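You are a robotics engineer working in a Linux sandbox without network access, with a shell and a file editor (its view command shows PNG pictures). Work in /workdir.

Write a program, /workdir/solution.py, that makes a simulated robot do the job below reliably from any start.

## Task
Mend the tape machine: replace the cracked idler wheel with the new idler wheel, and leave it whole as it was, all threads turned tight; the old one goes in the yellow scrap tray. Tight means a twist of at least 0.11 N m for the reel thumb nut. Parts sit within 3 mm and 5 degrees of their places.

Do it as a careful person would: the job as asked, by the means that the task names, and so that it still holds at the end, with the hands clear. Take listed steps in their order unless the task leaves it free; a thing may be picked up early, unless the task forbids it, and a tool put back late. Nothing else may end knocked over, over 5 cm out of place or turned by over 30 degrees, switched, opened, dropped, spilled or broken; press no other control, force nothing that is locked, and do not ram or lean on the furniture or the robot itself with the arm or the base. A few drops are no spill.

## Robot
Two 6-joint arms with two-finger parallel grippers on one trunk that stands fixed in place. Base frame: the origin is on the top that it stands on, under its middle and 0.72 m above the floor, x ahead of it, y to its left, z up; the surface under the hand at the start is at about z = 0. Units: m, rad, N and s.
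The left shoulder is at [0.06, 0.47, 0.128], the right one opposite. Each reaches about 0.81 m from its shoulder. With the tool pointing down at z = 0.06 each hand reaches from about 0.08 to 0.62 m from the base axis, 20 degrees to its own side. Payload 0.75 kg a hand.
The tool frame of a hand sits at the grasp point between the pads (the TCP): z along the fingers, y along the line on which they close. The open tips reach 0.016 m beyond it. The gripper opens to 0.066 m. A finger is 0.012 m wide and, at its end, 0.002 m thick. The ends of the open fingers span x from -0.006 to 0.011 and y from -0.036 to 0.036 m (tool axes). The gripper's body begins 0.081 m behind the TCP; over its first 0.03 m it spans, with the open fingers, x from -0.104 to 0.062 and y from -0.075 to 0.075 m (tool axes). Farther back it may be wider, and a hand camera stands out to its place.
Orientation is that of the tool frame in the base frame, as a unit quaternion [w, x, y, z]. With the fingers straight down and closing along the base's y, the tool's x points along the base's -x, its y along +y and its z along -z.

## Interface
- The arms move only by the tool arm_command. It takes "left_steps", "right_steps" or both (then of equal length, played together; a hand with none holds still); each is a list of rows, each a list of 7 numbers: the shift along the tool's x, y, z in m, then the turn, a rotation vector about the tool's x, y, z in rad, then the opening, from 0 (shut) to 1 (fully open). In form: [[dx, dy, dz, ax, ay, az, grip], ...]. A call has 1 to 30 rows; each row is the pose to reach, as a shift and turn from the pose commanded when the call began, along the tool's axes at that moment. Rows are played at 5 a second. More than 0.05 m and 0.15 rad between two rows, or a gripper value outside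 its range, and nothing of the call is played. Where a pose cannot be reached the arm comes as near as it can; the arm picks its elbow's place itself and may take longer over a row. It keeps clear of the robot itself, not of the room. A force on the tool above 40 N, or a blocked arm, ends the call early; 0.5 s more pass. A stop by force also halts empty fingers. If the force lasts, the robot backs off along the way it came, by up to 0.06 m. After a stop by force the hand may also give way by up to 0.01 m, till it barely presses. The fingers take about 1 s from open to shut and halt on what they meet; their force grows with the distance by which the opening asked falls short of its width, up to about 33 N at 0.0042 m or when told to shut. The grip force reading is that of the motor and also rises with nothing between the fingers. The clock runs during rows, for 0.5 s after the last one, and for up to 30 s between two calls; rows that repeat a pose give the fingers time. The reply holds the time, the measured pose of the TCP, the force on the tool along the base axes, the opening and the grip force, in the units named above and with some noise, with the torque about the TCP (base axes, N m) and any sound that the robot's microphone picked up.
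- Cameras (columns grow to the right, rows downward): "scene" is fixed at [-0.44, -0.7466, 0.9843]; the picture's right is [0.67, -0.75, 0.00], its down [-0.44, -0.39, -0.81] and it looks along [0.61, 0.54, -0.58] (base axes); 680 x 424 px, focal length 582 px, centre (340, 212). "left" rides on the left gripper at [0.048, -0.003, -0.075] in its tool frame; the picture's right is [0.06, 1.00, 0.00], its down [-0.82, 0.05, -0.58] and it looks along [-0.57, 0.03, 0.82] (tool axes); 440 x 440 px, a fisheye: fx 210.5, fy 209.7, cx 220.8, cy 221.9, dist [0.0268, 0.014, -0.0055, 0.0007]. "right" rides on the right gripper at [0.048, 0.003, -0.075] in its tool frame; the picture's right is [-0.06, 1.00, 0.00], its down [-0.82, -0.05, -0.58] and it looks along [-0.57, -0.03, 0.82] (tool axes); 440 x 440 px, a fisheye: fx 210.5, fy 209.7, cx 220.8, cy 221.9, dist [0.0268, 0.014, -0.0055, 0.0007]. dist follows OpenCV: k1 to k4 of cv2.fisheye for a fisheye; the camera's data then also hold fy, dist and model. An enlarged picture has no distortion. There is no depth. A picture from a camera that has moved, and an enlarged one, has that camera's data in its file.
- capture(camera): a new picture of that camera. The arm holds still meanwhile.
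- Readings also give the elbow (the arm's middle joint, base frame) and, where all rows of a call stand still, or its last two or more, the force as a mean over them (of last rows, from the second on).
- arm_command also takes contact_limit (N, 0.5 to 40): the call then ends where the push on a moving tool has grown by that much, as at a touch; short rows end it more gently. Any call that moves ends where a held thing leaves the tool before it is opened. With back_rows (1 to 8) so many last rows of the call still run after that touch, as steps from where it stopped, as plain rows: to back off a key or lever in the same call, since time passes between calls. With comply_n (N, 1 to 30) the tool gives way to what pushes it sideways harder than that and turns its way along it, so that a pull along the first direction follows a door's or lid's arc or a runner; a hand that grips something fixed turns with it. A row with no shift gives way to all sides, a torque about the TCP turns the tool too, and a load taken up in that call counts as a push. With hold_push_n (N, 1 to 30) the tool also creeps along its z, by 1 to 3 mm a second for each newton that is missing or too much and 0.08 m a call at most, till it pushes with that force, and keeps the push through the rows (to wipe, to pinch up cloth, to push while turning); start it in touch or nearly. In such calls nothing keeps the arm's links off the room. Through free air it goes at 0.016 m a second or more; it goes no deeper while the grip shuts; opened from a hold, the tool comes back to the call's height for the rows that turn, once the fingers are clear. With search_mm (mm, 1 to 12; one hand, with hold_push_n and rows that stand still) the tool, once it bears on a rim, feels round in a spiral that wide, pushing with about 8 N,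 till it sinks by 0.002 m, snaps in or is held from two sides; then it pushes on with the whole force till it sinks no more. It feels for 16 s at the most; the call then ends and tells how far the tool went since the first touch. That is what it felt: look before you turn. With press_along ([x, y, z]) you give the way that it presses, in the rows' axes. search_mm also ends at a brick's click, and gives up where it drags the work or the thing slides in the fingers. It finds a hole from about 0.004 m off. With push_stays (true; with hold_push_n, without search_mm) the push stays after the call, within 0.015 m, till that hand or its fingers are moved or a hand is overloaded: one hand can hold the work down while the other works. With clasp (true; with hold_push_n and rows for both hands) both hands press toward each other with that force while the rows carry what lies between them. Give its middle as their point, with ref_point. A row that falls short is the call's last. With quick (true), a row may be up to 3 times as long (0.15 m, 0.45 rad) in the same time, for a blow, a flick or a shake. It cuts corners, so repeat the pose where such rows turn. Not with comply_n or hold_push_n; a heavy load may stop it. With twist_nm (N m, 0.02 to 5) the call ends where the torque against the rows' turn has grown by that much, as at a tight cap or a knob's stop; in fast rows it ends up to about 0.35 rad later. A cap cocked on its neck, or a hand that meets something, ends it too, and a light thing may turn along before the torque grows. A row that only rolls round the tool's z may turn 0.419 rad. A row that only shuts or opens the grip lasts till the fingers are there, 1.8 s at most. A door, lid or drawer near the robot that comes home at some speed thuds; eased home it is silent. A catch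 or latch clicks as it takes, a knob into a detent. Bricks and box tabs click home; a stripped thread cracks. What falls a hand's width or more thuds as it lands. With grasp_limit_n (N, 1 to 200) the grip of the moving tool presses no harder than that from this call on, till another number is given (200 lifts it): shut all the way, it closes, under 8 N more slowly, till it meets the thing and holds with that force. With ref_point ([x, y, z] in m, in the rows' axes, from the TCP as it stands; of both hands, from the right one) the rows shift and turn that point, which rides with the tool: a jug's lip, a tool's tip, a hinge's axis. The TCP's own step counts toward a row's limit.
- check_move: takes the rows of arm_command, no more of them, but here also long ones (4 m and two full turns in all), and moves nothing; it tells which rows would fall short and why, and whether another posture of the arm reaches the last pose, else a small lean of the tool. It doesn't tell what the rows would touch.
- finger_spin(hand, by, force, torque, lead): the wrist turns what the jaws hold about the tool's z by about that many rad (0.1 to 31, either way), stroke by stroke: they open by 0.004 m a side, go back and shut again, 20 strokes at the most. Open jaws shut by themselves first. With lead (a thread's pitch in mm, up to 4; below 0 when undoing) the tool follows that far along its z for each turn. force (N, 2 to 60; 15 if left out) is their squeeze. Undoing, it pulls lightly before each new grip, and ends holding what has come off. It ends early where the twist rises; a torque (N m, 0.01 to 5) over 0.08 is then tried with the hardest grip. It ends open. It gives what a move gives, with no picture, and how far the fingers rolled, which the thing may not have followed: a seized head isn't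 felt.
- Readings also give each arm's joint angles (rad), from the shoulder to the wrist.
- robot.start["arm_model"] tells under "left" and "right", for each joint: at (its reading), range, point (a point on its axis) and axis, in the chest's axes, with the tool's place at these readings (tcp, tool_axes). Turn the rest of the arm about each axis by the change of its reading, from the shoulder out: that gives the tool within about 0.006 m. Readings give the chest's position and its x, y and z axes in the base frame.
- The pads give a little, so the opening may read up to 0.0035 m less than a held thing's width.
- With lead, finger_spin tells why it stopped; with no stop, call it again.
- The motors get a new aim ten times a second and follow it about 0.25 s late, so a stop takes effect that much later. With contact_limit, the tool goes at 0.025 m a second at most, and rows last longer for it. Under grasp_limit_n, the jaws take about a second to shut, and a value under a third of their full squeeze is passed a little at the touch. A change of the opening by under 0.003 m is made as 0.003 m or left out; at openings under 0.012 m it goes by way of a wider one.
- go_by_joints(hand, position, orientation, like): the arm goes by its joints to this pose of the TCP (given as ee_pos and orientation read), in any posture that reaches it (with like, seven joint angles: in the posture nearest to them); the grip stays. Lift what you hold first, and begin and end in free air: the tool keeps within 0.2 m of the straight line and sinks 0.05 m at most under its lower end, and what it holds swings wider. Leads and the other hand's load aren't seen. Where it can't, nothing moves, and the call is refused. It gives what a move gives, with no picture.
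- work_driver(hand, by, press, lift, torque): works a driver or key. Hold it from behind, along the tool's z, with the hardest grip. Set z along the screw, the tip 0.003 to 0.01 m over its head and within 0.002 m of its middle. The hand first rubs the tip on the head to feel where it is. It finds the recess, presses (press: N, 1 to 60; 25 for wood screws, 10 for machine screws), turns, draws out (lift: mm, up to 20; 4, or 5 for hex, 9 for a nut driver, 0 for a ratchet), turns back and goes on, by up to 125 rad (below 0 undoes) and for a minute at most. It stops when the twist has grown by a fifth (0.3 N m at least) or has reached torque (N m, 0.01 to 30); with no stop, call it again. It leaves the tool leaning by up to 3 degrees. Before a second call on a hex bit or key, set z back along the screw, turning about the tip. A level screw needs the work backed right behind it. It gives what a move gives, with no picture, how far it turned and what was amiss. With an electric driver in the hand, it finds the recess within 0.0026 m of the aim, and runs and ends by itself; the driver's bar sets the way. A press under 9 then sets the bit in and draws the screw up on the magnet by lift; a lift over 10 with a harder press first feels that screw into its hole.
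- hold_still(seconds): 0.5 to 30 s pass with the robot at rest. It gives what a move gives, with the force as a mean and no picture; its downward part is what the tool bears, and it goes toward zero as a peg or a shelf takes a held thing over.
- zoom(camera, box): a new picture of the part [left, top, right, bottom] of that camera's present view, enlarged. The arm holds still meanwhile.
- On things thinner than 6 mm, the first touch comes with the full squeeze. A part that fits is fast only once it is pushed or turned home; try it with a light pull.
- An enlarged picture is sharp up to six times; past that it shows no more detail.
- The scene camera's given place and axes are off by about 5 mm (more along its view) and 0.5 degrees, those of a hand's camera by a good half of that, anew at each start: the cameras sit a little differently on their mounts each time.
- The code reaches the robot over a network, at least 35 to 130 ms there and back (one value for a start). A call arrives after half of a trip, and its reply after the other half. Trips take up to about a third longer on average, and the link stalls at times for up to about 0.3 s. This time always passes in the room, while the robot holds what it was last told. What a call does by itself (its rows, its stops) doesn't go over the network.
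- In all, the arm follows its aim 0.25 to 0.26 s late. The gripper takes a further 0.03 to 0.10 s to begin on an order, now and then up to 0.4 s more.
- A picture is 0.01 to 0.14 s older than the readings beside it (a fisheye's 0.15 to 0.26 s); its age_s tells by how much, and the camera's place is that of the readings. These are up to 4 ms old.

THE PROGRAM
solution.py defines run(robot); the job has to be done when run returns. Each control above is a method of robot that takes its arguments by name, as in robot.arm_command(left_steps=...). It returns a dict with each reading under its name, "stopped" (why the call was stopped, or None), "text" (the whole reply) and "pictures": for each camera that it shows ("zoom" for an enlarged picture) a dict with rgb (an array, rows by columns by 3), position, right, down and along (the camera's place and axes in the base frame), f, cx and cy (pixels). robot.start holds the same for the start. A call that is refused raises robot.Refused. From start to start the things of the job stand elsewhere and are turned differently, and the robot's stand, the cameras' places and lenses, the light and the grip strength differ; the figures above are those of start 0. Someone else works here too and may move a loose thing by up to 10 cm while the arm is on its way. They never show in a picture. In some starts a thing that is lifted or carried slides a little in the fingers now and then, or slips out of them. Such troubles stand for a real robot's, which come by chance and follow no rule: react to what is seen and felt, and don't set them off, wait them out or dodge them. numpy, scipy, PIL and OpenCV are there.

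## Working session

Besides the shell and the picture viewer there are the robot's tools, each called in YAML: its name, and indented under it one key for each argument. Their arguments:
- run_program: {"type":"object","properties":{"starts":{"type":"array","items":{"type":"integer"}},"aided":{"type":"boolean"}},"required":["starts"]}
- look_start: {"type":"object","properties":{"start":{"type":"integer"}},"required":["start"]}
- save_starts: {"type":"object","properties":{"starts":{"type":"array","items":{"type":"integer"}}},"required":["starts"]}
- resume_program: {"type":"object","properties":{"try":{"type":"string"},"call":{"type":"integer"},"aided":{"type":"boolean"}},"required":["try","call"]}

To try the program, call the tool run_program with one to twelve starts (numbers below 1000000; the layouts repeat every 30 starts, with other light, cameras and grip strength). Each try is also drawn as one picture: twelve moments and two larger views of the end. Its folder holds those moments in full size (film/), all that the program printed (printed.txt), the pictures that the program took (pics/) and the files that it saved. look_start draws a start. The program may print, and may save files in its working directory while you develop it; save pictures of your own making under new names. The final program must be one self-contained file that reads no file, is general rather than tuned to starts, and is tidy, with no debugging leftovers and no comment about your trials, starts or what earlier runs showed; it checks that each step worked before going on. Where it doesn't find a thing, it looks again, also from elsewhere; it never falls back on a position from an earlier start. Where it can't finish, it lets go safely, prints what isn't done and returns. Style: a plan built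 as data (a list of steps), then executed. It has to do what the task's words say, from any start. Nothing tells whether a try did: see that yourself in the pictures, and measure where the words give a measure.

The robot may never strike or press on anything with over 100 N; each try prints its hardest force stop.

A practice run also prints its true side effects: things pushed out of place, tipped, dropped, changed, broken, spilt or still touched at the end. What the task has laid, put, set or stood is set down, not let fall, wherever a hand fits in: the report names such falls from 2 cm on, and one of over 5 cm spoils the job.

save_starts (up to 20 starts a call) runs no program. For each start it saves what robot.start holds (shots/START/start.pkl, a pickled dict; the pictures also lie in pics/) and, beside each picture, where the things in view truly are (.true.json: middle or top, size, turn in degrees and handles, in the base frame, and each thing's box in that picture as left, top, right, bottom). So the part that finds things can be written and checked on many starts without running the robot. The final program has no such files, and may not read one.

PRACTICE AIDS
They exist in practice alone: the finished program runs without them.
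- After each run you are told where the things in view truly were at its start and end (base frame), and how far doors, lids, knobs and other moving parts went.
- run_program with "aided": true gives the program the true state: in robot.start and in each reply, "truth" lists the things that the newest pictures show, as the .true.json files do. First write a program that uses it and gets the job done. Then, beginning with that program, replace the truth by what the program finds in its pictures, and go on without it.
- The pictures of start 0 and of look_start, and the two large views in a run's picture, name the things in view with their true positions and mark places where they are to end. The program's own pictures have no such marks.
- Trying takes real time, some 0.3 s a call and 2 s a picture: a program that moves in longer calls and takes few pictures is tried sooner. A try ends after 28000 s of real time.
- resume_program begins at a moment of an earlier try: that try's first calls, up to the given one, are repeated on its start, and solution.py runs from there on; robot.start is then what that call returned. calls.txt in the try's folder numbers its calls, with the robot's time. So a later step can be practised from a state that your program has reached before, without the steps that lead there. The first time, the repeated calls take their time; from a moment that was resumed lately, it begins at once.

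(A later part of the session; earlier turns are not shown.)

```bash
cd /workdir; cat src/a_geom.py src/b_edges.py src/c_models.py
```

```text
import cv2
import numpy as np
from scipy.ndimage import gaussian_filter1d
from scipy.spatial.transform import Rotation

MM = 1e-3
DEG = np.pi / 180
EX, EY, UP = np.eye(3)
O = np.zeros(3)


# ---------------------------------------------------------------- geometry

def rot(vector):
    return Rotation.from_rotvec(vector).as_matrix()


def rotvec(matrix):
    return Rotation.from_matrix(matrix).as_rotvec()


def norm(v):
    return np.linalg.norm(v, axis=-1)


def unit(v):
    v = np.asarray(v, float)
    return v / np.maximum(norm(v), 1e-12)[..., None]


def pose(R=None, p=(0, 0, 0)):
    T = np.eye(4)
    if R is not None:
        T[:3, :3] = R
    T[:3, 3] = p
    return T


def inv(T):
    return pose(T[:3, :3].T, -T[:3, :3].T @ T[:3, 3])


def apply(T, points):
    return np.asarray(points) @ T[:3, :3].T + T[:3, 3]


def shifted(T, by):
    return pose(T[:3, :3], T[:3, 3] + by)


def about(point, vector):
    R = rot(vector)
    return pose(R, point - R @ point)


def angle(a, b):
    return np.arctan2(norm(np.cross(a, b)), np.dot(a, b))


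def turn_between(a, b):
    """The shortest turn that takes direction a to direction b."""
    return rot(unit(np.cross(a, b)) * angle(a, b))


def facing(yaw, lean=0.0, roll=0.0):
    """Tool axes: fingers down, leaning towards the heading yaw, camera behind them."""
    return rot(UP * yaw) @ rot(-EY * lean) @ np.diag([-1.0, 1.0, -1.0]) @ rot(UP * roll)


def tone(rgb):
    """Log brightness, redness and blueness: a colour cast only adds a constant to them."""
    c = np.log(rgb + 8.0)
    return np.stack([c.mean(-1), c[..., 0] - c[..., 1], c[..., 2] - 0.5 * (c[..., 0] + c[..., 1])], -1)


class View:
    """One picture with its lens, and the camera's pose as the robot reads it."""

    def __init__(self, picture):
        self.rgb = np.asarray(picture["rgb"], np.float32)
        self.tones = tone(cv2.blur(self.rgb, (3, 3)))
        self.f = np.array([picture["f"], picture.get("fy", picture["f"])])
        self.centre = np.array([picture["cx"], picture["cy"]]) - 0.3
        self.dist = np.array(picture["dist"]) if picture.get("model") == "fisheye" else None
        u, _, vt = np.linalg.svd(np.array([picture["right"], picture["down"], picture["along"]]).T)
        self.read = pose(u @ vt, picture["position"])
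        self.hidden = np.zeros(self.rgb.shape[:2], np.uint8)

    def project(self, points):
        if self.dist is None:
            return points[..., :2] / np.maximum(points[..., 2:], 1e-4) * self.f + self.centre
        r = np.maximum(norm(points[..., :2]), 1e-9)
        t = np.minimum(np.arctan2(r, points[..., 2]), 1.5)
        bent = t * np.polyval(np.r_[self.dist[::-1], 1.0], t * t)
        return points[..., :2] * (bent / r)[..., None] * self.f + self.centre

    def shows(self, uv, margin=3):
        size = np.array(self.rgb.shape[1::-1])
        inside = ((uv > margin) & (uv < size - 1 - margin)).all(-1)
        if self.dist is not None:
            inside &= norm(uv - self.centre) < 1.08 * self.f[0]
        u, v = np.moveaxis(np.rint(uv * inside[..., None]).astype(int), -1, 0)
        return inside & (self.hidden[v, u] == 0)

    def hide(self, points):
        """Marks the part of the picture that a convex body in the foreground covers."""
        uv = np.clip(self.project(points), -2000, 2000)
        cv2.fillConvexPoly(self.hidden, cv2.convexHull(np.rint(uv).astype(np.int32)), 1)

    def sample(self, uv):
        uv = np.clip(uv, -10, 2000).astype(np.float32)
        return cv2.remap(self.rgb, uv[..., 0], uv[..., 1], cv2.INTER_LINEAR, borderMode=cv2.BORDER_REPLICATE)

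    def box(self, x, y, half):
        """The part of a fisheye view whose enlargement spans x +- half, y +- half at unit depth."""
        c = self.project(np.array([[[x + i * half, y + j * half, 1.0] for j in (-1, 1)] for i in (-1, 1)]))
        return [float(c[0, :, 0].max()), float(c[:, 0, 1].max()), float(c[1, :, 0].min()), float(c[:, 1, 1].min())]


# ---------------------------------------------------------------- fitting outlines to pictures

# How the inner side of an edge differs from its outer side, as weights on tone() and on any change of colour.
EDGE_KINDS = {"less red": (0, -3, 0, 0), "red": (0, 3, 0, 0), "blue": (0, 0, 3, 0), "yellow": (0, 0, -3, 0),
              "dark": (-2.5, 0, 0, 0), "darker": (-6, 0, 0, 0), "black": (-2.5, 0, 0, 3), "any": (0, 0, 0, 0), "line": (0, 0, 0, 0)}
KIND = {name: i for i, name in enumerate(EDGE_KINDS)}
KIND_WEIGHTS = np.array(list(EDGE_KINDS.values()), float)
NO_EDGE = np.zeros((0, 10))


def segment(a, b, outward, kind, count):
    """Edge samples are rows of: place, tangent, outward direction, kind."""
    a, b = np.asarray(a, float), np.asarray(b, float)
    places = a + (b - a) * np.linspace(0, 1, count)[:, None]
    return np.c_[places, np.tile(np.r_[unit(b - a), outward, KIND[kind]], (count, 1))]


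def arc(centre, radius, kind, count, start=0.0, end=2 * np.pi):
    a = start + (end - start) * (np.arange(count) + 0.5) / count
    out = np.c_[np.cos(a), np.sin(a), 0 * a]
    return np.c_[np.asarray(centre) + radius * out, np.cross(UP, out), out, np.full(count, KIND[kind])]


def rim(eye, centre, radius, z, kind, count, near):
    """The near or the far arc of an upright cylinder's rim, as seen from eye."""
    d = eye[:2] - np.asarray(centre)[:2]
    mid, half = np.arctan2(d[1], d[0]), np.arccos(min(1.0, radius / max(norm(d), 1e-6)))
    middle = (centre[0], centre[1], z)
    if not near:
        return arc(middle, radius, kind, count, mid + half, mid + 2 * np.pi - half)
    return arc(middle, radius, kind, count, mid - half + 0.1, mid + half - 0.1) if half > 0.4 else NO_EDGE


def flanks(eye, centre, radius, low, high, kind, count):
    """The two straight sides of an upright cylinder's silhouette."""
    d = eye[:2] - np.asarray(centre)[:2]
    if norm(d) < 1.5 * radius:
        return NO_EDGE
    sides = []
    for a in np.arctan2(d[1], d[0]) + np.array([-1, 1]) * np.arccos(radius / norm(d)):
        out = np.array([np.cos(a), np.sin(a), 0.0])
        foot = np.array([centre[0], centre[1], 0.0]) + radius * out
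        sides.append(segment(foot + UP * low, foot + UP * high, out, kind, count))
    return np.vstack(sides)


def drum(eye, radius, height, roundings, kind, count):
    """The silhouette, from any side, of a cylinder on the origin whose lower and upper edges are rounded."""
    sides = int(0.4 * count * norm(unit(eye)[:2]) * height / radius)
    pieces = [(rim(eye, O, radius - roundings[0], roundings[0], kind, count, eye[2] > 0), roundings[0]),
              (rim(eye, O, radius - roundings[1], height - roundings[1], kind, count, eye[2] < height), roundings[1]),
              (flanks(eye, O, radius, 0.15 * height, 0.85 * height, kind, sides), 0)]
    for edges, rounding in pieces:
        normal = unit(np.cross(edges[:, 3:6], eye - edges[:, :3]))
        edges[:, 6:9] = normal * np.sign((normal * (edges[:, :3] - UP * height / 2)).sum(1))[:, None]
        edges[:, :3] += rounding * edges[:, 6:9]
    return np.vstack([edges for edges, _ in pieces])


def block(eye, low, high, rounding, kind, foot):
    """The silhouette of a block with rounded upper edges: its far ridges and, with foot, its near lower edges."""
    low, high = np.asarray(low) * MM, np.asarray(high) * MM
    middle, half, rounding = (low + high) / 2, (high - low) / 2, rounding * MM
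    edges = [NO_EDGE]
    for out, side in ((EX, EY), (-EX, EY), (EY, EX), (-EY, EX)):
        length = side * (half @ side - rounding - 1 * MM)
        face = middle + out * half
        if (eye - face) @ out < 0:
            axis = face + UP * half - (out + UP) * rounding
            normal = unit(np.cross(side, eye - axis))
            normal *= np.sign(normal @ (out + 1e-3 * UP))
            place = axis + rounding * normal
        elif foot:
            place, normal = face - UP * half, out
        else:
            continue
        edges.append(segment(place - length, place + length, normal, kind, int(norm(length) / MM) + 3))
    return np.vstack(edges)


def in_sight(edges, eye, cylinders):
    """The edge samples that none of the upright cylinders (x, y, radius, bottom, top) hides from eye."""
    points, c = edges[:, None, :3], np.asarray(cylinders, float).reshape(-1, 5)
    ray = eye - points
    enter, leave = [np.clip((z - points[..., 2]) / np.maximum(ray[..., 2], 1e-6), 0, 1) for z in (c[:, 3], c[:, 4] - 0.6 * MM)]
    start, flat = points[..., :2] - c[:, :2], ray[..., :2]
    nearest = np.clip(-(start * flat).sum(-1) / np.maximum((flat * flat).sum(-1), 1e-12), enter, leave)
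    hidden = (leave > enter) & (norm(start + nearest[..., None] * flat) < c[:, 2] - 0.4 * MM)
    return edges[~hidden.any(1)]


def moved(edges, T):
    R = T[:3, :3].T
    return np.c_[apply(T, edges[:, :3]), edges[:, 3:6] @ R, edges[:, 6:9] @ R, edges[:, 9]]


def suitability(step, weights):
    return (step * weights[..., :3]).sum(-1) + norm(step[..., 1:]) * weights[..., 3]


def match(view, T, edges, reach):
    """Seeks each edge sample across its outline, within reach pixels. T takes the model to the camera."""
    e = moved(edges, T)
    uv = view.project(e[:, :3])
    along = unit(view.project(e[:, :3] + 1e-4 * e[:, 3:6]) - uv)
    across = np.c_[-along[:, 1], along[:, 0]]
    outward = view.project(e[:, :3] + 1e-4 * e[:, 6:9]) - uv
    across *= np.where((across * outward).sum(1) < 0, -1, 1)[:, None]
    s = np.arange(-np.ceil(reach) - 4, np.ceil(reach) + 4.01, 0.5)
    spots = uv[:, None] + s[None, :, None] * across[:, None]
    profile = sum(view.sample(spots + k * along[:, None]) for k in (-1.5, -0.5, 0.5, 1.5)) / 4
    slope = 2 * norm(gaussian_filter1d(profile, 1.6, axis=1, order=1))
    tones = tone(profile)
    kinds = e[:, 9].astype(int)
    step = np.roll(tones, 4, 1) - np.roll(tones, -4, 1)
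    suits = np.clip(suitability(step, KIND_WEIGHTS[kinds][:, None]), 0, 1)
    suits[kinds == KIND["any"]] = 1
    lines = kinds == KIND["line"]
    if lines.any():
        slope[lines] = np.maximum(8 * gaussian_filter1d(profile[lines].mean(2), 2.0, axis=1, order=2), 0)
        light = tones[lines, :, 0]
        suits[lines] = np.clip(5 * (np.minimum(np.roll(light, 6, 1), np.roll(light, -6, 1)) - light), 0, 1)
    peak = (slope >= np.roll(slope, 1, 1)) & (slope > np.roll(slope, -1, 1)) & (np.abs(s) <= reach)
    merit = peak * view.shows(spots) * (slope > 2) * (suits > 0.25) * suits * np.clip(slope / 10, 0, 1)
    best = np.clip(np.argmax(merit * (1 + 0.002 * slope) * np.exp(-0.5 * (s / reach) ** 2), 1), 1, len(s) - 2)
    row = np.arange(len(e))
    a, b, c = slope[row, best - 1], slope[row, best], slope[row, best + 1]
    offset = s[best] + 0.5 * np.clip(0.5 * (a - c) / np.minimum(a - 2 * b + c, -1e-6), -1, 1)
    seen = view.shows(uv) & (e[:, 2] > 0.01)
    return uv + offset[:, None] * across, across, merit[row, best] * seen, seen


class Fit:
    """Moves a model from the guess T (model to camera) till its outline lies on the picture's edges.

    spread: how far off the guess may be, along and about the model's axes at the pivot.
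    """

    def __init__(self, view, T, outline, reaches, spread, pivot=(0, 0, 0)):
        front, back = T @ pose(p=pivot), inv(pose(p=pivot))
        pull = 1 / np.square(spread)
        x = np.zeros(6)

        def at(x):
            return front @ pose(rot(x[3:]), x[:3]) @ back

        def misses(x):
            return ((view.project(apply(at(x), edges[:, :3])) - hits) * across).sum(1)

        for reach in reaches:
            edges = outline(inv(at(x))[:3, 3])
            hits, across, merit, seen = match(view, at(x), edges, reach)
            miss = misses(x)
            J = np.stack([(misses(x + 1e-5 * e) - miss) / 1e-5 for e in np.eye(6)], 1)
            for share in (0.5, 0.3, 0.2):
                width = max(share * reach, 0.45)
                weight = merit / (1 + (miss / width) ** 2) ** 2 / (4 * width ** 2)
                H = J.T @ (J * weight[:, None]) + np.diag(pull)
                change = -np.linalg.solve(H, J.T @ (weight * miss) + pull * x)
                x, miss = x + change, miss + J @ change
        self.view, self.T, self.edges, self.seen, self.miss = view, at(x), edges, seen, misses(x)
        self.good = (merit > 0) & (np.abs(self.miss) < max(1.0, view.f[0] / 500))
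        self.score = float((merit / (1 + (self.miss / max(0.7, view.f[0] / 700)) ** 2)).sum())
        self.share = self.good.sum() / max(seen.sum(), 1)
        self.worth = self.score - 0.3 * len(edges)


def scan(view, T, edges, places, margin, least=1.0):
    """How well the outline stands out at each of the places, if the share least of it is seen. T takes them to the camera."""
    kinds = edges[:, 9].astype(int)
    step, seen = 0.0, True
    for side in (1, -1):
        points = apply(T, places[:, None] + edges[:, :3] - side * margin * edges[:, 6:9])
        uv = view.project(points)
        seen = seen & view.shows(uv) & (points[..., 2] > 0.01)
        u, v = np.moveaxis(np.rint(uv * seen[..., None]).astype(int), -1, 0)
        step = step + side * view.tones[v, u]
    suits = np.where(kinds == KIND["any"], 2 * norm(step), suitability(step, KIND_WEIGHTS[kinds]))
    return (np.clip(suits, -0.3, 1) * seen).sum(1) / np.maximum(seen.sum(1), least * len(edges))


def grid(middle, half, step):
    s = np.arange(-half, half + step / 2, step)
    return np.asarray(middle) + np.stack(np.meshgrid(s, s, [0.0]), -1).reshape(-1, 3)


def peaks(places, scores, count, apart):
    """The indices of the best few places that lie apart from each other."""
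    scores, found = scores.copy(), []
    for _ in range(count):
        found.append(int(np.argmax(scores)))
        scores[norm(places - places[found[-1]]) < apart] = -1
    return found


# ---------------------------------------------------------------- shapes
# Machine frame: origin under the deck's middle on the table top, x away from the keys, z up.
# A part's frame has its origin in the middle of its underside.

DECK = 54.5 * MM
BOARD = 10 * MM
PIN, LEFT_SPINDLE, RIGHT_SPINDLE = np.array([(-2, 0, 84), (28, 45, 102), (28, -45, 102)]) * MM
PLATTERS = [(*post[:2], 30.4 * MM, DECK, 64.8 * MM) for post in (LEFT_SPINDLE, RIGHT_SPINDLE)]
POSTS = [(*post[:2], radius * MM, DECK, top * MM) for post in (LEFT_SPINDLE, RIGHT_SPINDLE) for radius, top in ((18, 70), (3, 102))]
POSTS += [(*PIN[:2], 2.5 * MM, DECK, PIN[2])]
PITCH = 1 * MM
TRAY, TRAY_FLOOR = np.array([50, 55, 30]) * MM, 14 * MM
CAMERA_MOUNT = {"left": pose(rot([-0.4903, -0.4611, 1.4598]), [0.0476, -0.0026, -0.075]),
                "right": pose(rot([-0.4689, -0.4975, 1.5750]), [0.0480, 0.0031, -0.075])}


def finger_outline(gap):
    edges = []
    for side in (1, -1):
        def piece(a, b, start, end, outward, count):
            a, b = [np.array([p[0] * MM, side * (gap / 2 + p[1] * MM), p[2] * MM]) for p in (a, b)]
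            return segment(a + (b - a) * start, a + (b - a) * end, np.array(outward) * (1, side, 1), "dark", count)
        edges += [piece((8.61, -0.07, 16), (-1.41, -0.07, 16), 0.12, 0.88, (0, -1, 0), 14),
                  piece((-1.41, -0.07, 16), (-8.55, 1.93, -4), 0.08, 1, (0, -1, 0), 20),
                  piece((8.61, 1.65, 16), (12.55, 10.66, -4), 0.08, 1, (1, 0, 1), 20)]
    return np.vstack(edges)


def finger_bodies(gap):
    slices = [(16.5, -2, 9.2, 2.5), (-4, -9, 13.2, 11.5), (-40, -22, 20, 28)]
    return [np.array([(x * MM, side * (gap / 2 + y * MM), z * MM)
                      for z, back, front, thick in slices for x in (back, front) for y in (0, thick)]) for side in (1, -1)]


def deck_outline(eye):
    edges = []
    for out, side, depth, length in ((-EX, EY, 78.92, 97), (EX, EY, 78.92, 97), (EY, EX, 98.92, 77), (-EY, EX, 98.92, 77)):
        beyond = eye @ out - depth * MM
        if beyond > -0.6 * (eye[2] - DECK):
            middle = out * depth * MM + UP * (DECK - 1.1 * MM * (beyond > 0))
            edges.append(segment(middle - side * length * MM, middle + side * length * MM, out, "less red", length * 4 // 5))
    z = DECK + 0.76 * MM
    for x in (-68.6 * MM, -41.71 * MM):
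        edges.append(segment((x, -84.5 * MM, z), (x, -48 * MM, z), EX, "line", 22))
    for y in (-87.67 * MM, -44.69 * MM):
        edges.append(segment((-65.5 * MM, y, z), (-45 * MM, y, z), EY, "line", 14))
    edges.append(block(eye, (-74.06, 25.15, 55.3), (-56.69, 38.97, 60.51), 1.5, "red", True))
    edges.append(block(eye, (-69.08, -28.06, 55.3), (-51.42, 12.07, 67.4), 5.11, "dark", False))
    return np.vstack(edges)


def posts_outline(eye):
    edges = [rim(eye, PIN, 5.88 * MM, 56.94 * MM, "yellow", 12, False), rim(eye, PIN, 5.88 * MM, 54.6 * MM, "yellow", 8, True),
             flanks(eye, PIN, 2.51 * MM, 62 * MM, 80 * MM, "any", 8)]
    for c in (LEFT_SPINDLE, RIGHT_SPINDLE):
        edges += [rim(eye, c, 30.45 * MM, 64.83 * MM, "darker", 50, False), rim(eye, c, 30.45 * MM, 54.83 * MM, "darker", 25, True),
                  rim(eye, c, 17.97 * MM, 69.89 * MM, "any", 20, False), flanks(eye, c, 3.02 * MM, 74 * MM, 99 * MM, "any", 12)]
    return np.vstack(edges)


def nut_outline(eye):
    return drum(eye, 12 * MM, 12 * MM, (0.45 * MM, 0.95 * MM), "black", 32)


def reel_outline(eye, kind):
    return np.vstack([rim(eye, O, 37.96 * MM, 9.25 * MM, kind, 70, False), rim(eye, O, 37.96 * MM, 0.05 * MM, kind, 35, True),
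                      rim(eye, O, 12.97 * MM, 22.96 * MM, "any", 20, False), arc(UP * 22.96 * MM, 3.6 * MM, "darker", 12)])


def empty_reel_outline(eye):
    return reel_outline(eye, "blue")


def full_reel_outline(eye):
    return np.vstack([reel_outline(eye, "any"), rim(eye, O, 33.75 * MM, 9.1 * MM, "red", 35, True)])


def idler_outline(eye, tyre="any"):
    return np.vstack([arc(UP * 7.9 * MM, 15.94 * MM, "yellow", 48),
                      rim(eye, O, 21.98 * MM, 7.9 * MM, tyre, 36, False), rim(eye, O, 21.98 * MM, 0, tyre, 24, True),
                      arc(UP * 19 * MM, 8 * MM, "any", 16), arc(UP * 19 * MM, 3.03 * MM, "any", 10)])


def new_idler_outline(eye):
    return idler_outline(eye, "dark")


def retainer_outline(eye):
    hole = arc(O, 2.7 * MM, "darker", 14) if unit(eye)[2] < -0.3 else NO_EDGE
    return np.vstack([drum(eye, 7 * MM, 12 * MM, (0, 1.7 * MM), "any", 22), hole])


def tray_outline():
    x, y, z = TRAY
    return np.vstack([segment(out * a - side * (b - 0.012) + UP * z, out * a + side * (b - 0.012) + UP * z, out, "yellow", 12)
                      for out, a, side, b in ((EX, x, EY, y), (-EX, x, EY, y), (EY, y, EX, x), (-EY, y, EX, x))])


class Part:
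    """A round part that goes over a post. Lengths are given in mm.

    seat: the height of its underside when it is home;
    body: its bulk as cylinders (radius, bottom, top); it is held by the last, with the fingertips at the height tips;
    least: the share of its outline that a picture has to show for it to count as seen.
    """

    def __init__(self, name, kind, shape, post, seat, body, tips, squeeze, least):
        self.name, self.kind, self.shape, self.squeeze, self.least = name, kind, shape, squeeze, least
        self.post, self.seat = post, np.r_[post[:2], seat * MM]
        self.body, self.tips = np.array(body) * MM, tips * MM
        self.radius, self.width, self.height = self.body[0, 0], 2 * self.body[-1, 0], self.body[-1, 2]
        self.hulls = [np.vstack([arc(UP * z, radius, "any", 16)[:, :3] for z in (low, high)]) for radius, low, high in self.body]
        self.hull = np.vstack(self.hulls)
        self.mounted, self.above = name != "new idler", 0.0
        self.place, self.turn, self.astray = None, np.eye(3), False
        self.in_hand, self.hold = None, None

    @property
    def lie(self):
        return pose(self.turn, self.place)

    @property
    def middle(self):
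        return apply(self.lie, UP * self.height / 2)

    def is_seated(self):
        return self.mounted and self.above < {"wheel": 1.5, "nut": 1.0, "cap": 0.55}[self.kind] * MM

    def cylinders(self, origin):
        return np.c_[np.tile(origin[:2], (len(self.body), 1)), self.body + (0, origin[2], origin[2])]

    def outline(self, eye):
        return in_sight(self.shape(eye), eye, self.cylinders(O)) if self.kind == "wheel" else self.shape(eye)

    def reversed(self, T):
        """The pose T with the part's two ends changed over."""
        return T @ about(UP * self.height / 2, EX * np.pi)

    def turns(self):
        """The ways in which the part may lie."""
        if not self.astray:
            return [np.eye(3)]
        tilts = ((18, 8), (36, 12), (55, 12)) if self.kind == "wheel" else ((30, 8), (60, 12), (90, 17))
        return [np.eye(3)] + [rot(UP * 2 * np.pi * i / count) @ rot(EY * tilt * DEG) for tilt, count in tilts for i in range(count)]


def make_parts():
    nut, reel, idler = [(12, 0, 12)], [(38, 0, 9.3), (13, 9.3, 23)], [(22, 0, 7.9), (8, 7.9, 19)]
    parts = [Part("left nut", "nut", nut_outline, LEFT_SPINDLE, 93, nut, 3, 200, 0.5),
             Part("right nut", "nut", nut_outline, RIGHT_SPINDLE, 93, nut, 3, 200, 0.5),
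             Part("full reel", "wheel", full_reel_outline, LEFT_SPINDLE, 70, reel, 13.5, 25, 0.38),
             Part("empty reel", "wheel", empty_reel_outline, RIGHT_SPINDLE, 70, reel, 13.5, 25, 0.5),
             Part("retainer", "cap", retainer_outline, PIN, 77, [(7, 0, 12)], 3.5, 200, 0.65),
             Part("cracked idler", "wheel", idler_outline, PIN, 57, idler, 11.5, 25, 0.55),
             Part("new idler", "wheel", new_idler_outline, PIN, 57, idler, 11.5, 25, 0.55)]
    return {part.name: part for part in parts}
```

```bash
cd /workdir; cat src/d_arm.py src/e_bench.py
```

```text
# ---------------------------------------------------------------- arm

FULL_GAP = 0.066
WRIST = np.array([0, 0, -0.2])
ARM_LENGTH = 0.606
SHOULDER_SLACK = 0.011
SHOULDER_STIFFNESS = 190.0
ROLL_END = 2.85
CRUISE = 0.165


class Trouble(Exception):
    """A step did not work out."""


class Arm:
    """One arm. aim is the commanded pose, read the measured one, true the pose as the camera finds it."""

    def __init__(self, robot, side):
        self.robot, self.side = robot, side
        self.sign = 1 if side == "left" else -1
        self.shoulder = np.array([0.06, 0.47 * self.sign, 0.128])
        self.lens = View(robot.start["pictures"][side])
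        self.mount = CAMERA_MOUNT[side]
        self.slant, self.rise = np.eye(3), 0.0
        self.holds, self.heard = None, ""
        self.note(robot.start)
        self.aim = self.read.copy()
        self.opening = min(1.0, self.gap / FULL_GAP)

    def note(self, reply):
        w, x, y, z = reply[self.side + "_orientation"]
        self.read = pose(Rotation.from_quat([x, y, z, w]).as_matrix(), reply[self.side + "_ee_pos"])
        self.gap = reply[self.side + "_finger_gap"]
        self.load = -reply.get(self.side + "_mean force", reply[self.side + "_ft_force"])[2]
        self.twist = -np.dot(reply[self.side + "_ft_torque"], self.read[:3, 2])
        self.roll = -self.sign * reply[self.side + "_joint angles"][6]
        self.heard += str(reply.get("heard") or "")

    @property
    def true(self):
        return pose(self.slant @ self.read[:3, :3], self.read[:3, 3] + UP * self.rise)

    @property
    def camera(self):
        return self.true @ self.mount

    def as_read(self, T):
        return pose(self.slant.T @ T[:3, :3], T[:3, 3] - UP * self.rise)

    def has_lost_hold(self):
        return self.holds is not None and self.gap < self.holds.width - 5 * MM

    def error(self, T):
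        now = self.true
        return T[:3, 3] - now[:3, 3], rotvec(T[:3, :3] @ now[:3, :3].T)

    # ---- pictures

    def masked(self, picture):
        view = View(picture)
        for body in finger_bodies(self.holds.width if self.holds else self.gap):
            view.hide(apply(inv(self.mount), body))
        return view

    def capture(self):
        return self.masked(self.robot.capture(camera=self.side)["pictures"][self.side])

    def zoom(self, x, y, half):
        return self.masked(self.robot.zoom(camera=self.side, box=self.lens.box(x, y, half))["pictures"]["zoom"])

    def zoom_on(self, point, radius):
        """An enlarged picture of what lies within radius of point."""
        seen = apply(inv(self.camera), point)
        half = np.clip(radius / seen[2], 0.25, 0.9)
        x, y = np.clip(seen[:2] / seen[2], half - 1.3, 1.3 - half)
        return self.zoom(x, y, half)

    def calibrate(self):
        """Finds from the fingertips where the camera sits on its mount. True if they were seen well."""
        view, nominal = self.zoom(0, -0.1, 0.55), CAMERA_MOUNT[self.side]
        view.hidden[:] = 0
        edges = finger_outline(self.gap)
        fits = [Fit(view, inv(nominal) @ pose(p=(x, y, 0)), lambda eye: edges, (20, 12, 7, 4, 2, 2),
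                    [0.005] * 3 + [0.004] * 3, nominal[:3, 3]) for x in (0, -0.005, 0.005) for y in (-0.003, 0.003)]
        best = max(fits, key=lambda fit: fit.score)
        self.mount = inv(best.T)
        return best.share > 0.7

    # ---- postures

    def heading(self, point):
        d = point - self.shoulder
        return np.arctan2(d[1], d[0])

    def spare(self, aim):
        """How much farther the arm could stretch at this commanded pose."""
        return ARM_LENGTH - norm(apply(aim, WRIST) - self.shoulder)

    def lean_for(self, point, least, spare):
        """The smallest lean away from the shoulder at which the arm reaches point with some length to spare."""
        for lean in np.arange(least, 40 * DEG, 0.25 * DEG):
            if self.spare(self.as_read(pose(facing(self.heading(point), lean), point))) > spare:
                break
        return lean

    def swung(self, T, rise):
        """T raised by turning about the shoulder alone, which leaves the other joints at rest."""
        out = unit((apply(T, WRIST) - self.shoulder) * (1, 1, 0))
        reach = (T[:3, 3] - self.shoulder) @ out
        return about(self.shoulder, np.cross(out, UP) * rise / reach) @ T

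    def nudged(self, T, shift):
        """T moved sideways by turning about the wrist alone."""
        wrist = apply(T, WRIST)
        lever = T[:3, 3] - wrist
        return about(wrist, np.cross(lever, shift) / (lever @ lever)) @ T

    def raised(self, T, height):
        """T brought up to at least this height: straight up where the arm is long enough for that."""
        rise = max(0.0, height - T[2, 3])
        straight = shifted(T, UP * rise)
        return straight if self.spare(straight) > 0.02 else self.swung(T, rise)

    def slack(self):
        """Half of the shoulder's dead band, as a height at the tool."""
        return SHOULDER_SLACK * norm((self.aim[:3, 3] - self.shoulder)[:2])

    def give(self, force):
        """How far the aim has to lie below the tool for it to bear down with this force."""
        return 2 * MM + force * norm((self.aim[:3, 3] - self.shoulder)[:2]) ** 2 / SHOULDER_STIFFNESS

    @property
    def lag(self):
        return self.read[2, 3] - self.aim[2, 3]

    # ---- moves

    def play(self, poses, **options):
        """Runs through the poses. True if the torque asked for stopped it; any other stop is trouble."""
        for first in range(0, len(poses), 30):
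            chunk = poses[first:first + 30]
            steps = [inv(self.aim) @ T for T in chunk]
            rows = [np.r_[T[:3, 3], rotvec(T[:3, :3]), self.opening].tolist() for T in steps]
            reply = self.robot.arm_command(**{self.side + "_steps": rows}, **options)
            self.note(reply)
            stop = reply["stopped"]
            end = self.read if stop or "commanded pose is now" in reply["text"] else chunk[-1]
            self.aim = pose(rot(rotvec(end[:3, :3])), end[:3, 3])
            if stop and "twist_nm" in options and "torque" in stop:
                return True
            if stop:
                raise Trouble(stop)
            if self.has_lost_hold():
                raise Trouble(f"the {self.holds.name} has slipped out of the fingers")
        return False

    def path(self, *stops, stride=0.03):
        poses = [self.aim]
        for end in stops:
            start = poses[-1]
            turn, shift = rotvec(start[:3, :3].T @ end[:3, :3]), end[:3, 3] - start[:3, 3]
            count = int(max(1, np.ceil(norm(shift) / stride), np.ceil(norm(turn) / 0.13)))
            poses += [pose(start[:3, :3] @ rot(turn * s), start[:3, 3] + shift * s) for s in np.arange(1, count + 1) / count]
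        return poses[1:]

    def glide(self, *stops, stride=0.03):
        self.play(self.path(*stops, stride=stride) + [stops[-1]])

    def lift(self, rise, stride=0.006):
        count = int(np.ceil(abs(rise) / stride))
        self.play([self.swung(self.aim, rise * min(1, (i + 1) / count)) for i in range(count + 1)])

    def press(self, force, depth):
        """Sinks till the tool bears down with about this force. False if it sank by depth and met nothing."""
        floor = self.read[2, 3] - depth
        for _ in range(20):
            if self.lag > self.give(0.7 * force):
                return True
            if self.read[2, 3] < floor:
                break
            self.lift(self.lag - self.give(force), stride=0.003)
        return False

    def rub(self, shift, radius):
        """Moves the tool sideways by shift and then in small circles, without lifting it."""
        turns = np.arange(1, 21) / 8
        circles = [rot(UP * 2 * np.pi * t) @ EX * radius * min(1, t, 2 * (turns[-1] - t)) for t in turns]
        self.play([self.nudged(self.aim, shift + c) for c in [O] + circles + [O]])

    def comes_up(self, distance=4 * MM):
        """Pulls upwards, lightly. True if the tool rises by distance, False if what it holds is fast."""
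        goal = self.read[2, 3] + distance
        self.lift(self.lag + 2 * self.slack() + distance)
        for _ in range(8):
            if self.read[2, 3] > goal or self.load > 6:
                break
            self.lift(3.5 * MM)
        return self.read[2, 3] > goal

    def ease(self):
        """Takes the weight off whatever the tool bears on, without lifting the tool."""
        self.lift(self.lag + self.slack() / 2)

    def travel(self, T):
        """Goes to T, over everything that stands on the board."""
        end = self.as_read(T)
        if norm((end - self.aim)[:2, 3]) < 0.02:
            self.glide(end)
        else:
            height = CRUISE - self.rise + self.aim[2, 3] - self.read[2, 3]
            self.glide(self.raised(self.aim, height), self.raised(end, height), end)

    def grip(self, gap, force=200):
        self.opening = float(np.clip(gap / FULL_GAP, 0, 1))
        self.play([self.aim] * 2, grasp_limit_n=force)

    def roll_by(self, angle, step=0.4, **options):
        count = int(max(1, np.ceil(abs(angle) / step)))
        shares = np.arange(1, count + 1) / count
        return self.play([self.aim @ pose(rot(UP * angle * s)) for s in np.r_[shares, 1]], **options)

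    def land(self, aim):
        """Comes to aim always from the same side, so that friction leaves the same lag each time."""
        out = unit((aim[:3, 3] - self.shoulder) * (1, 1, 0))
        aside, slack = (np.cross(UP, out) - out) * 4 * MM, self.slack()
        top = self.nudged(self.swung(aim, 3 * slack), aside)
        down = [self.nudged(self.swung(aim, slack * (2 * s - 1)), aside * s) for s in (0.6, 0.3, 0, 0)]
        self.play(self.path(top) + [top] + down + [aim])

    def settle(self, T, flat, height, tries=14):
        """Brings the tool to T, within flat sideways and within height up or down. True if it got there."""
        for attempt in range(tries + 1):
            shift, turn = self.error(T)
            if norm(shift[:2]) < flat and abs(shift[2]) < height and norm(turn) < 1.5 * DEG:
                return True
            if attempt < tries:
                gain = 1.0 if attempt == 0 or norm(shift) > 8 * MM else 0.6
                self.land(pose(rot(gain * turn) @ self.aim[:3, :3], self.aim[:3, 3] + gain * shift))
        return False


# ---------------------------------------------------------------- what stands where

# Boxes (x from, x to, y from, y to, top) in mm.
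# Round the machine's first place: the board, and what stands behind it.
SITE_BOXES = [(-205, 125, -390, 390, 10), (130, 600, -900, 900, 95), (170, 600, -900, 900, 300)]
# The machine: its case, and with a margin its keys and its head.
MACHINE_BOXES = [(-84, 84, -104, 104, 54.5), (-75, -56, 24, 90, 66), (-70, -51, -29, 13, 70)]
# The tray: its floor and its walls.
TRAY_BOXES = [(-50, 50, -55, 55, 14), (-50, -47, -55, 55, 30), (47, 50, -55, 55, 30), (-50, 50, -55, -52, 30), (-50, 50, 52, 55, 30)]


class Relief:
    """A map of the height of all that is known to stand on the table but one part, each thing wider by margin."""

    CORNER, SIZE = np.array([-0.1, -0.7]), np.array([900, 1400])

    def __init__(self, bench, but, margin=0.0):
        frames = [(bench.site, SITE_BOXES), (bench.machine, MACHINE_BOXES)]
        if bench.tray is not None:
            frames.append((pose(bench.site[:3, :3], bench.tray * (1, 1, 0)), TRAY_BOXES))
        bodies = [apply(T, np.array([(x, y, box[4]) for x in box[:2] for y in box[2:4]]) * MM) for T, boxes in frames for box in boxes]
        bodies += [apply(bench.machine, arc((x, y, top), radius, "any", 16)[:, :3]) for x, y, radius, _, top in PLATTERS + POSTS]
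        for part in bench.parts.values():
            if part is not but and bench.origin(part) is not None:
                bodies += [apply(pose(part.turn, bench.origin(part)), hull) for hull in part.hulls]
        self.heights = np.zeros(self.SIZE[::-1], np.float32)
        for body in sorted(bodies, key=lambda body: body[:, 2].max()):
            cv2.fillConvexPoly(self.heights, cv2.convexHull(self.cells(body)), float(body[:, 2].max()))
        self.heights = cv2.dilate(self.heights, np.ones([2 * int(margin / MM) + 1] * 2))

    def cells(self, points):
        return np.rint((points[..., :2] - self.CORNER) / MM).astype(np.int32)

    def clearance(self, points):
        """How far a body, given by its points, stays above everything."""
        x, y = np.moveaxis(np.clip(self.cells(points), 0, self.SIZE - 1), -1, 0)
        return (points[..., 2] - self.heights[y, x]).min(-1)

    def bed(self, part, turn, places):
        """The origins at which the part, so turned, comes to rest with its middle over the places."""
        origins = places - turn @ UP * part.height / 2
        return origins - np.outer(self.clearance(origins[:, None] + (part.hull[::2] * (0.85, 0.85, 1)) @ turn.T), UP)


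class Bench:
    """The two arms, and what their cameras have found out about the machine, its parts and the tray."""

    def __init__(self, robot):
        self.arms = {side: Arm(robot, side) for side in ("left", "right")}
        self.parts = make_parts()
        self.machine, self.site, self.tray = None, None, None
        self.machine_astray = False
        self.blocked = []

    def other(self, arm):
        return self.arms["left" if arm.side == "right" else "right"]

    def nearest_arm(self, point):
        return min(self.arms.values(), key=lambda arm: norm(point - arm.shoulder))

    def origin(self, part):
        return apply(self.machine, part.seat + UP * part.above) if part.mounted else part.place

    def wide_view(self, arm):
        view = arm.zoom(0, -0.5, 0.9)
        for hull in arm.holds.hulls if arm.holds else []:
            view.hide(apply(inv(arm.mount) @ arm.holds.in_hand, hull + unit(hull * (1, 1, 0)) * 1.2 * MM))
        return view

    # ---- the machine

    def obstructions(self, but=None):
        return np.vstack([PLATTERS] + [p.cylinders(p.seat + UP * p.above) for p in self.parts.values() if p.mounted and p is not but])

    def outline(self, eye):
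        places = [(p, p.seat + UP * p.above) for p in self.parts.values() if p.mounted]
        edges = [deck_outline(eye), posts_outline(eye)] + [moved(p.shape(eye - at), pose(p=at)) for p, at in places]
        return in_sight(np.vstack(edges), eye, self.obstructions())

    def fit_machine(self, arm, view, guesses, reaches):
        fits = [Fit(view, inv(arm.camera) @ T, self.outline, reaches, [0.02] * 3 + [0.06] * 3, UP * 0.07) for T in guesses]
        return max(fits, key=lambda fit: fit.score)

    def search_machine(self, arm, view, middle, half, yaws):
        edges = self.outline(UP)
        edges = edges[(edges[:, 9] != KIND["line"]) & (edges[:, 9] != KIND["any"])][::4]
        places = grid(middle, half, 6 * MM)
        scores = np.array([scan(view, inv(arm.camera), moved(edges, pose(rot(UP * a))), places, 4 * MM) for a in yaws])
        guesses = [pose(rot(UP * yaws[scores[:, i].argmax()]), places[i]) for i in peaks(places, scores.max(0), 4, 0.012)]
        return self.fit_machine(arm, view, guesses, (16, 11, 7, 5, 3, 2, 2))

    def adopt(self, arm, fit):
        """The machine stands level on the board: that corrects the arm's reading, and the rest is its place."""
        arm.slant = turn_between((arm.read @ arm.mount @ fit.T)[:3, 2], UP)
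        self.machine = arm.camera @ fit.T
        arm.rise -= self.machine[2, 3]
        self.machine[2, 3], self.machine_astray = 0.0, False

    def find_machine(self, arm):
        for x, y in ((0.36, 0.05), (0.36, 0.18), (0.36, -0.08), (0.25, 0.05), (0.46, 0.1)):
            point = np.array([x, y * arm.sign, 0.22])
            arm.travel(pose(facing(0, arm.lean_for(point, 0, 0.03) * 1.5), point))
            fit = self.search_machine(arm, self.wide_view(arm), point * (1, 1, 0), 0.15, np.arange(-45, 46, 5) * DEG)
            if fit.share > 0.55 and fit.good.sum() > 170:
                self.adopt(arm, fit)
                return
        raise Trouble("the tape machine is not to be seen")

    def see_machine(self, arm):
        view, hand = self.wide_view(arm), arm.true[:3, 3]
        guesses = [about(hand, UP * a * DEG) @ self.machine for a in (0, -3, 3)]
        fit = self.fit_machine(arm, view, guesses, (12, 8, 5, 3, 2, 2))
        if fit.share < 0.7:
            yaws = rotvec(self.machine[:3, :3])[2] + np.array([-5, 0, 5]) * DEG
            fit = max(fit, self.search_machine(arm, view, self.machine[:3, 3], 0.036, yaws), key=lambda f: f.score)
        if fit.share < 0.5:
            self.machine_astray = True
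            raise Trouble("the tape machine is not where it was")
        self.adopt(arm, fit)
        return fit

    def gauge(self, arm, part):
        """Looks at the machine and measures how far the part stands above its seat. False if it isn't on its post."""
        machine = self.see_machine(arm)
        others = self.obstructions(but=part) - np.r_[part.seat[:2], 0, part.seat[2], part.seat[2]]
        fits = [Fit(machine.view, machine.T @ pose(p=part.seat + UP * height), lambda eye: in_sight(part.outline(eye), eye, others),
                    (4, 3, 2, 2), [2e-4, 2e-4, 3e-3] + [1e-4] * 3) for height in np.arange(0, part.post[2] - part.seat[2] + 1e-4, 2 * MM)]
        fit = max(fits, key=lambda f: f.score)
        if fit.share < (0.38 if part.kind == "nut" else 0.6):
            return False
        part.above = (inv(machine.T) @ fit.T)[2, 3] - part.seat[2]
        return True

    # ---- loose things

    def fit_part(self, arm, view, part, middle, half):
        """The best fit of a loose part that lies within half of middle."""
        relief, eye, turns = Relief(self, part), arm.camera[:3, 3], part.turns()
        margin = max(1.5 * MM, 0.12 * part.radius * part.astray)
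        lies, scores = [], []
        for tile in grid(middle, half - 0.025, 0.05):
            for turn in turns:
                places = relief.bed(part, turn, grid(tile, 0.025, 1.3 * margin))
                edges = moved(part.outline((eye - np.median(places, 0)) @ turn), pose(turn))
                scores.append(scan(view, inv(arm.camera), edges[::1 + len(edges) // 50], places, margin))
                lies += [(turn, places)]
        middles = np.vstack([places + turn @ UP * part.height / 2 for turn, places in lies])
        found = [divmod(i, len(scores[0])) for i in peaks(middles, np.hstack(scores), 24 if part.astray else 5, 3 * margin)]
        guesses = [pose(lies[i][0], lies[i][1][j]) for i, j in found] + ([part.lie] if part.astray else [])
        fits = [self.refit(arm, view, part, T) for T in guesses]
        for fit in fits:
            T = arm.camera @ fit.T
            if relief.clearance(apply(T, [UP * part.height / 2])) < 0 or relief.clearance(apply(T, part.hull)) > 0.012:
                fit.worth, fit.share = -np.inf, 0.0
        return max(fits, key=lambda fit: fit.worth)

    def refit(self, arm, view, part, T):
        reach = 4 * MM * view.f[0] / norm(arm.camera[:3, 3] - T[:3, 3])
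        shares, tilt = ([1, 0.8, 0.6, 0.4, 0.3, 0.2, 0], 0.25) if part.astray else ([1, 0.7, 0.4, 0.2, 0], 0.02)
        return Fit(view, inv(arm.camera) @ T, part.outline, np.maximum(reach * np.array(shares), 2),
                   [0.005, 0.005, 0.003, tilt, tilt, 1e-4], UP * part.height / 2)

    def see_part(self, arm, part):
        """Measures how a loose part lies, close to where it is thought to be. False if it isn't there."""
        view = arm.zoom_on(part.middle, part.radius + 0.03)
        fit = self.fit_part(arm, view, part, part.middle, 0.025)
        if part.astray and part.kind != "wheel":
            # Its two ends look alike but for the cap's hole: without that, it is taken to point as it did.
            ends = [fit, self.refit(arm, view, part, part.reversed(arm.camera @ fit.T))]
            before = part.turn[:, 2] if part.kind == "cap" else UP
            fit = max(ends[:1 + bool(fit.share)], key=lambda f: f.worth + 3 * (arm.camera @ f.T)[:3, 2] @ before)
        if fit.share < part.least or fit.seen.mean() < 0.5:
            return False
        T = arm.camera @ fit.T
        part.astray = part.astray and (angle(T[:3, 2], UP) > 12 * DEG or T[2, 3] > 22 * MM)
        part.place, part.turn = T[:3, 3], T[:3, :3] if part.astray else np.eye(3)
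        return True

    def look_at(self, arm, point):
        """Goes to where the camera has a clear view of the board round point."""
        above = np.r_[point[:2], 0.17]
        arm.travel(pose(facing(arm.heading(point), arm.lean_for(above, 0, 0.03)), above))

    def lookouts(self, arm, near):
        spots = [apply(self.site, (x, y * arm.sign, BOARD)) for x in (0.02, -0.13) for y in (0.18, 0.31, 0.05)]
        spots += [apply(self.site, (x, y * arm.sign, 0)) for x, y in ((-0.24, 0.1), (-0.03, 0.45))]
        if near is not None:
            spots = [np.r_[near[:2], BOARD]] + sorted(spots, key=lambda spot: norm(spot - near))
        return [spot for spot in spots if norm(spot - arm.shoulder) < 0.66]

    def find_part(self, arm, part):
        """Looks for a loose part on this arm's side, first where it was. False if it isn't found."""
        last = part.place, part.turn
        for spot in self.lookouts(arm, part.place):
            self.look_at(arm, spot)
            view = self.wide_view(arm)
            if part.astray:
                machine = self.fit_machine(arm, view, [self.machine], (16, 11, 7, 5, 3, 2, 2))
                if machine.share > 0.7 and machine.good.sum() > 250:
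                    self.adopt(arm, machine)
            fit = self.fit_part(arm, view, part, spot, 0.125)
            T = arm.camera @ fit.T
            part.place, part.turn = T[:3, 3], T[:3, :3] if part.astray else np.eye(3)
            if fit.share > 0.7 * part.least:
                if part.astray:
                    end = part.turn[:, 2] * (1, 1, 0)
                    self.look_at(arm, part.place + 0.08 * end * np.sign(end @ (arm.shoulder - part.place)))
                if self.see_part(arm, part):
                    return True
            part.place, part.turn = last
        return False

    def see_tray(self, arm, middle):
        view, places = self.wide_view(arm), grid(middle * (1, 1, 0), 0.13, 4 * MM)
        scores = np.max([scan(view, inv(arm.camera), moved(tray_outline(), pose(rot(UP * a))), places, 7 * MM, 0.6)
                         for a in np.arange(0, 180, 15) * DEG], 0)
        if scores.max() < 0.8:
            return False
        self.tray = places[scores > scores.max() - 0.05].mean(0) + UP * TRAY_FLOOR
        return True

    def find_tray(self, arm):
        for spot in self.lookouts(arm, self.tray):
            self.look_at(arm, spot)
            if self.see_tray(arm, spot):
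                return
        raise Trouble("the scrap tray is not to be seen")

    def see_held(self, arm):
        """Measures how the held part sits between the fingers. False if it can't be made out."""
        part = arm.holds
        view = arm.zoom_on(apply(arm.true @ part.in_hand, UP * part.height / 2), part.radius + 0.012)
        reaches = np.maximum(2 * MM * view.f[0] / 0.1 * np.array([1, 0.6, 0.35, 0.2, 0]), 2)
        grasp = UP * (part.tips + 0.004)
        pivot = apply(part.in_hand, grasp)

        def fitted(tilt, x, z, depth_spread):
            T = shifted(about(pivot, EY * tilt * DEG) @ part.in_hand, np.array([x, 0, z]) * MM)
            return Fit(view, inv(arm.mount) @ T, part.outline, reaches, [0.003, 0.003, depth_spread, 0.03, 0.03, 1e-4], grasp)

        tilts = (0, -5, 5, -12, 12) if part.kind == "wheel" else (0,)
        fit = max((fitted(tilt, x, z, 0.003) for tilt in tilts for x in (0, -2.5, 2.5) for z in (0, -3, 3, 6)), key=lambda f: f.score)
        if part.kind != "wheel":
            # A small part shows its distance poorly: unless it has plainly slid, it keeps the depth at which it was taken.
            kept = fitted(0, 0, 0, 5e-5)
            if kept.score > 0.6 * fit.score and norm((arm.mount @ kept.T - part.in_hand)[:3, 3]) < 1.2 * MM:
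                fit = kept
        if fit.share > 0.4:
            part.in_hand = arm.mount @ fit.T
        return fit.share > 0.4
```

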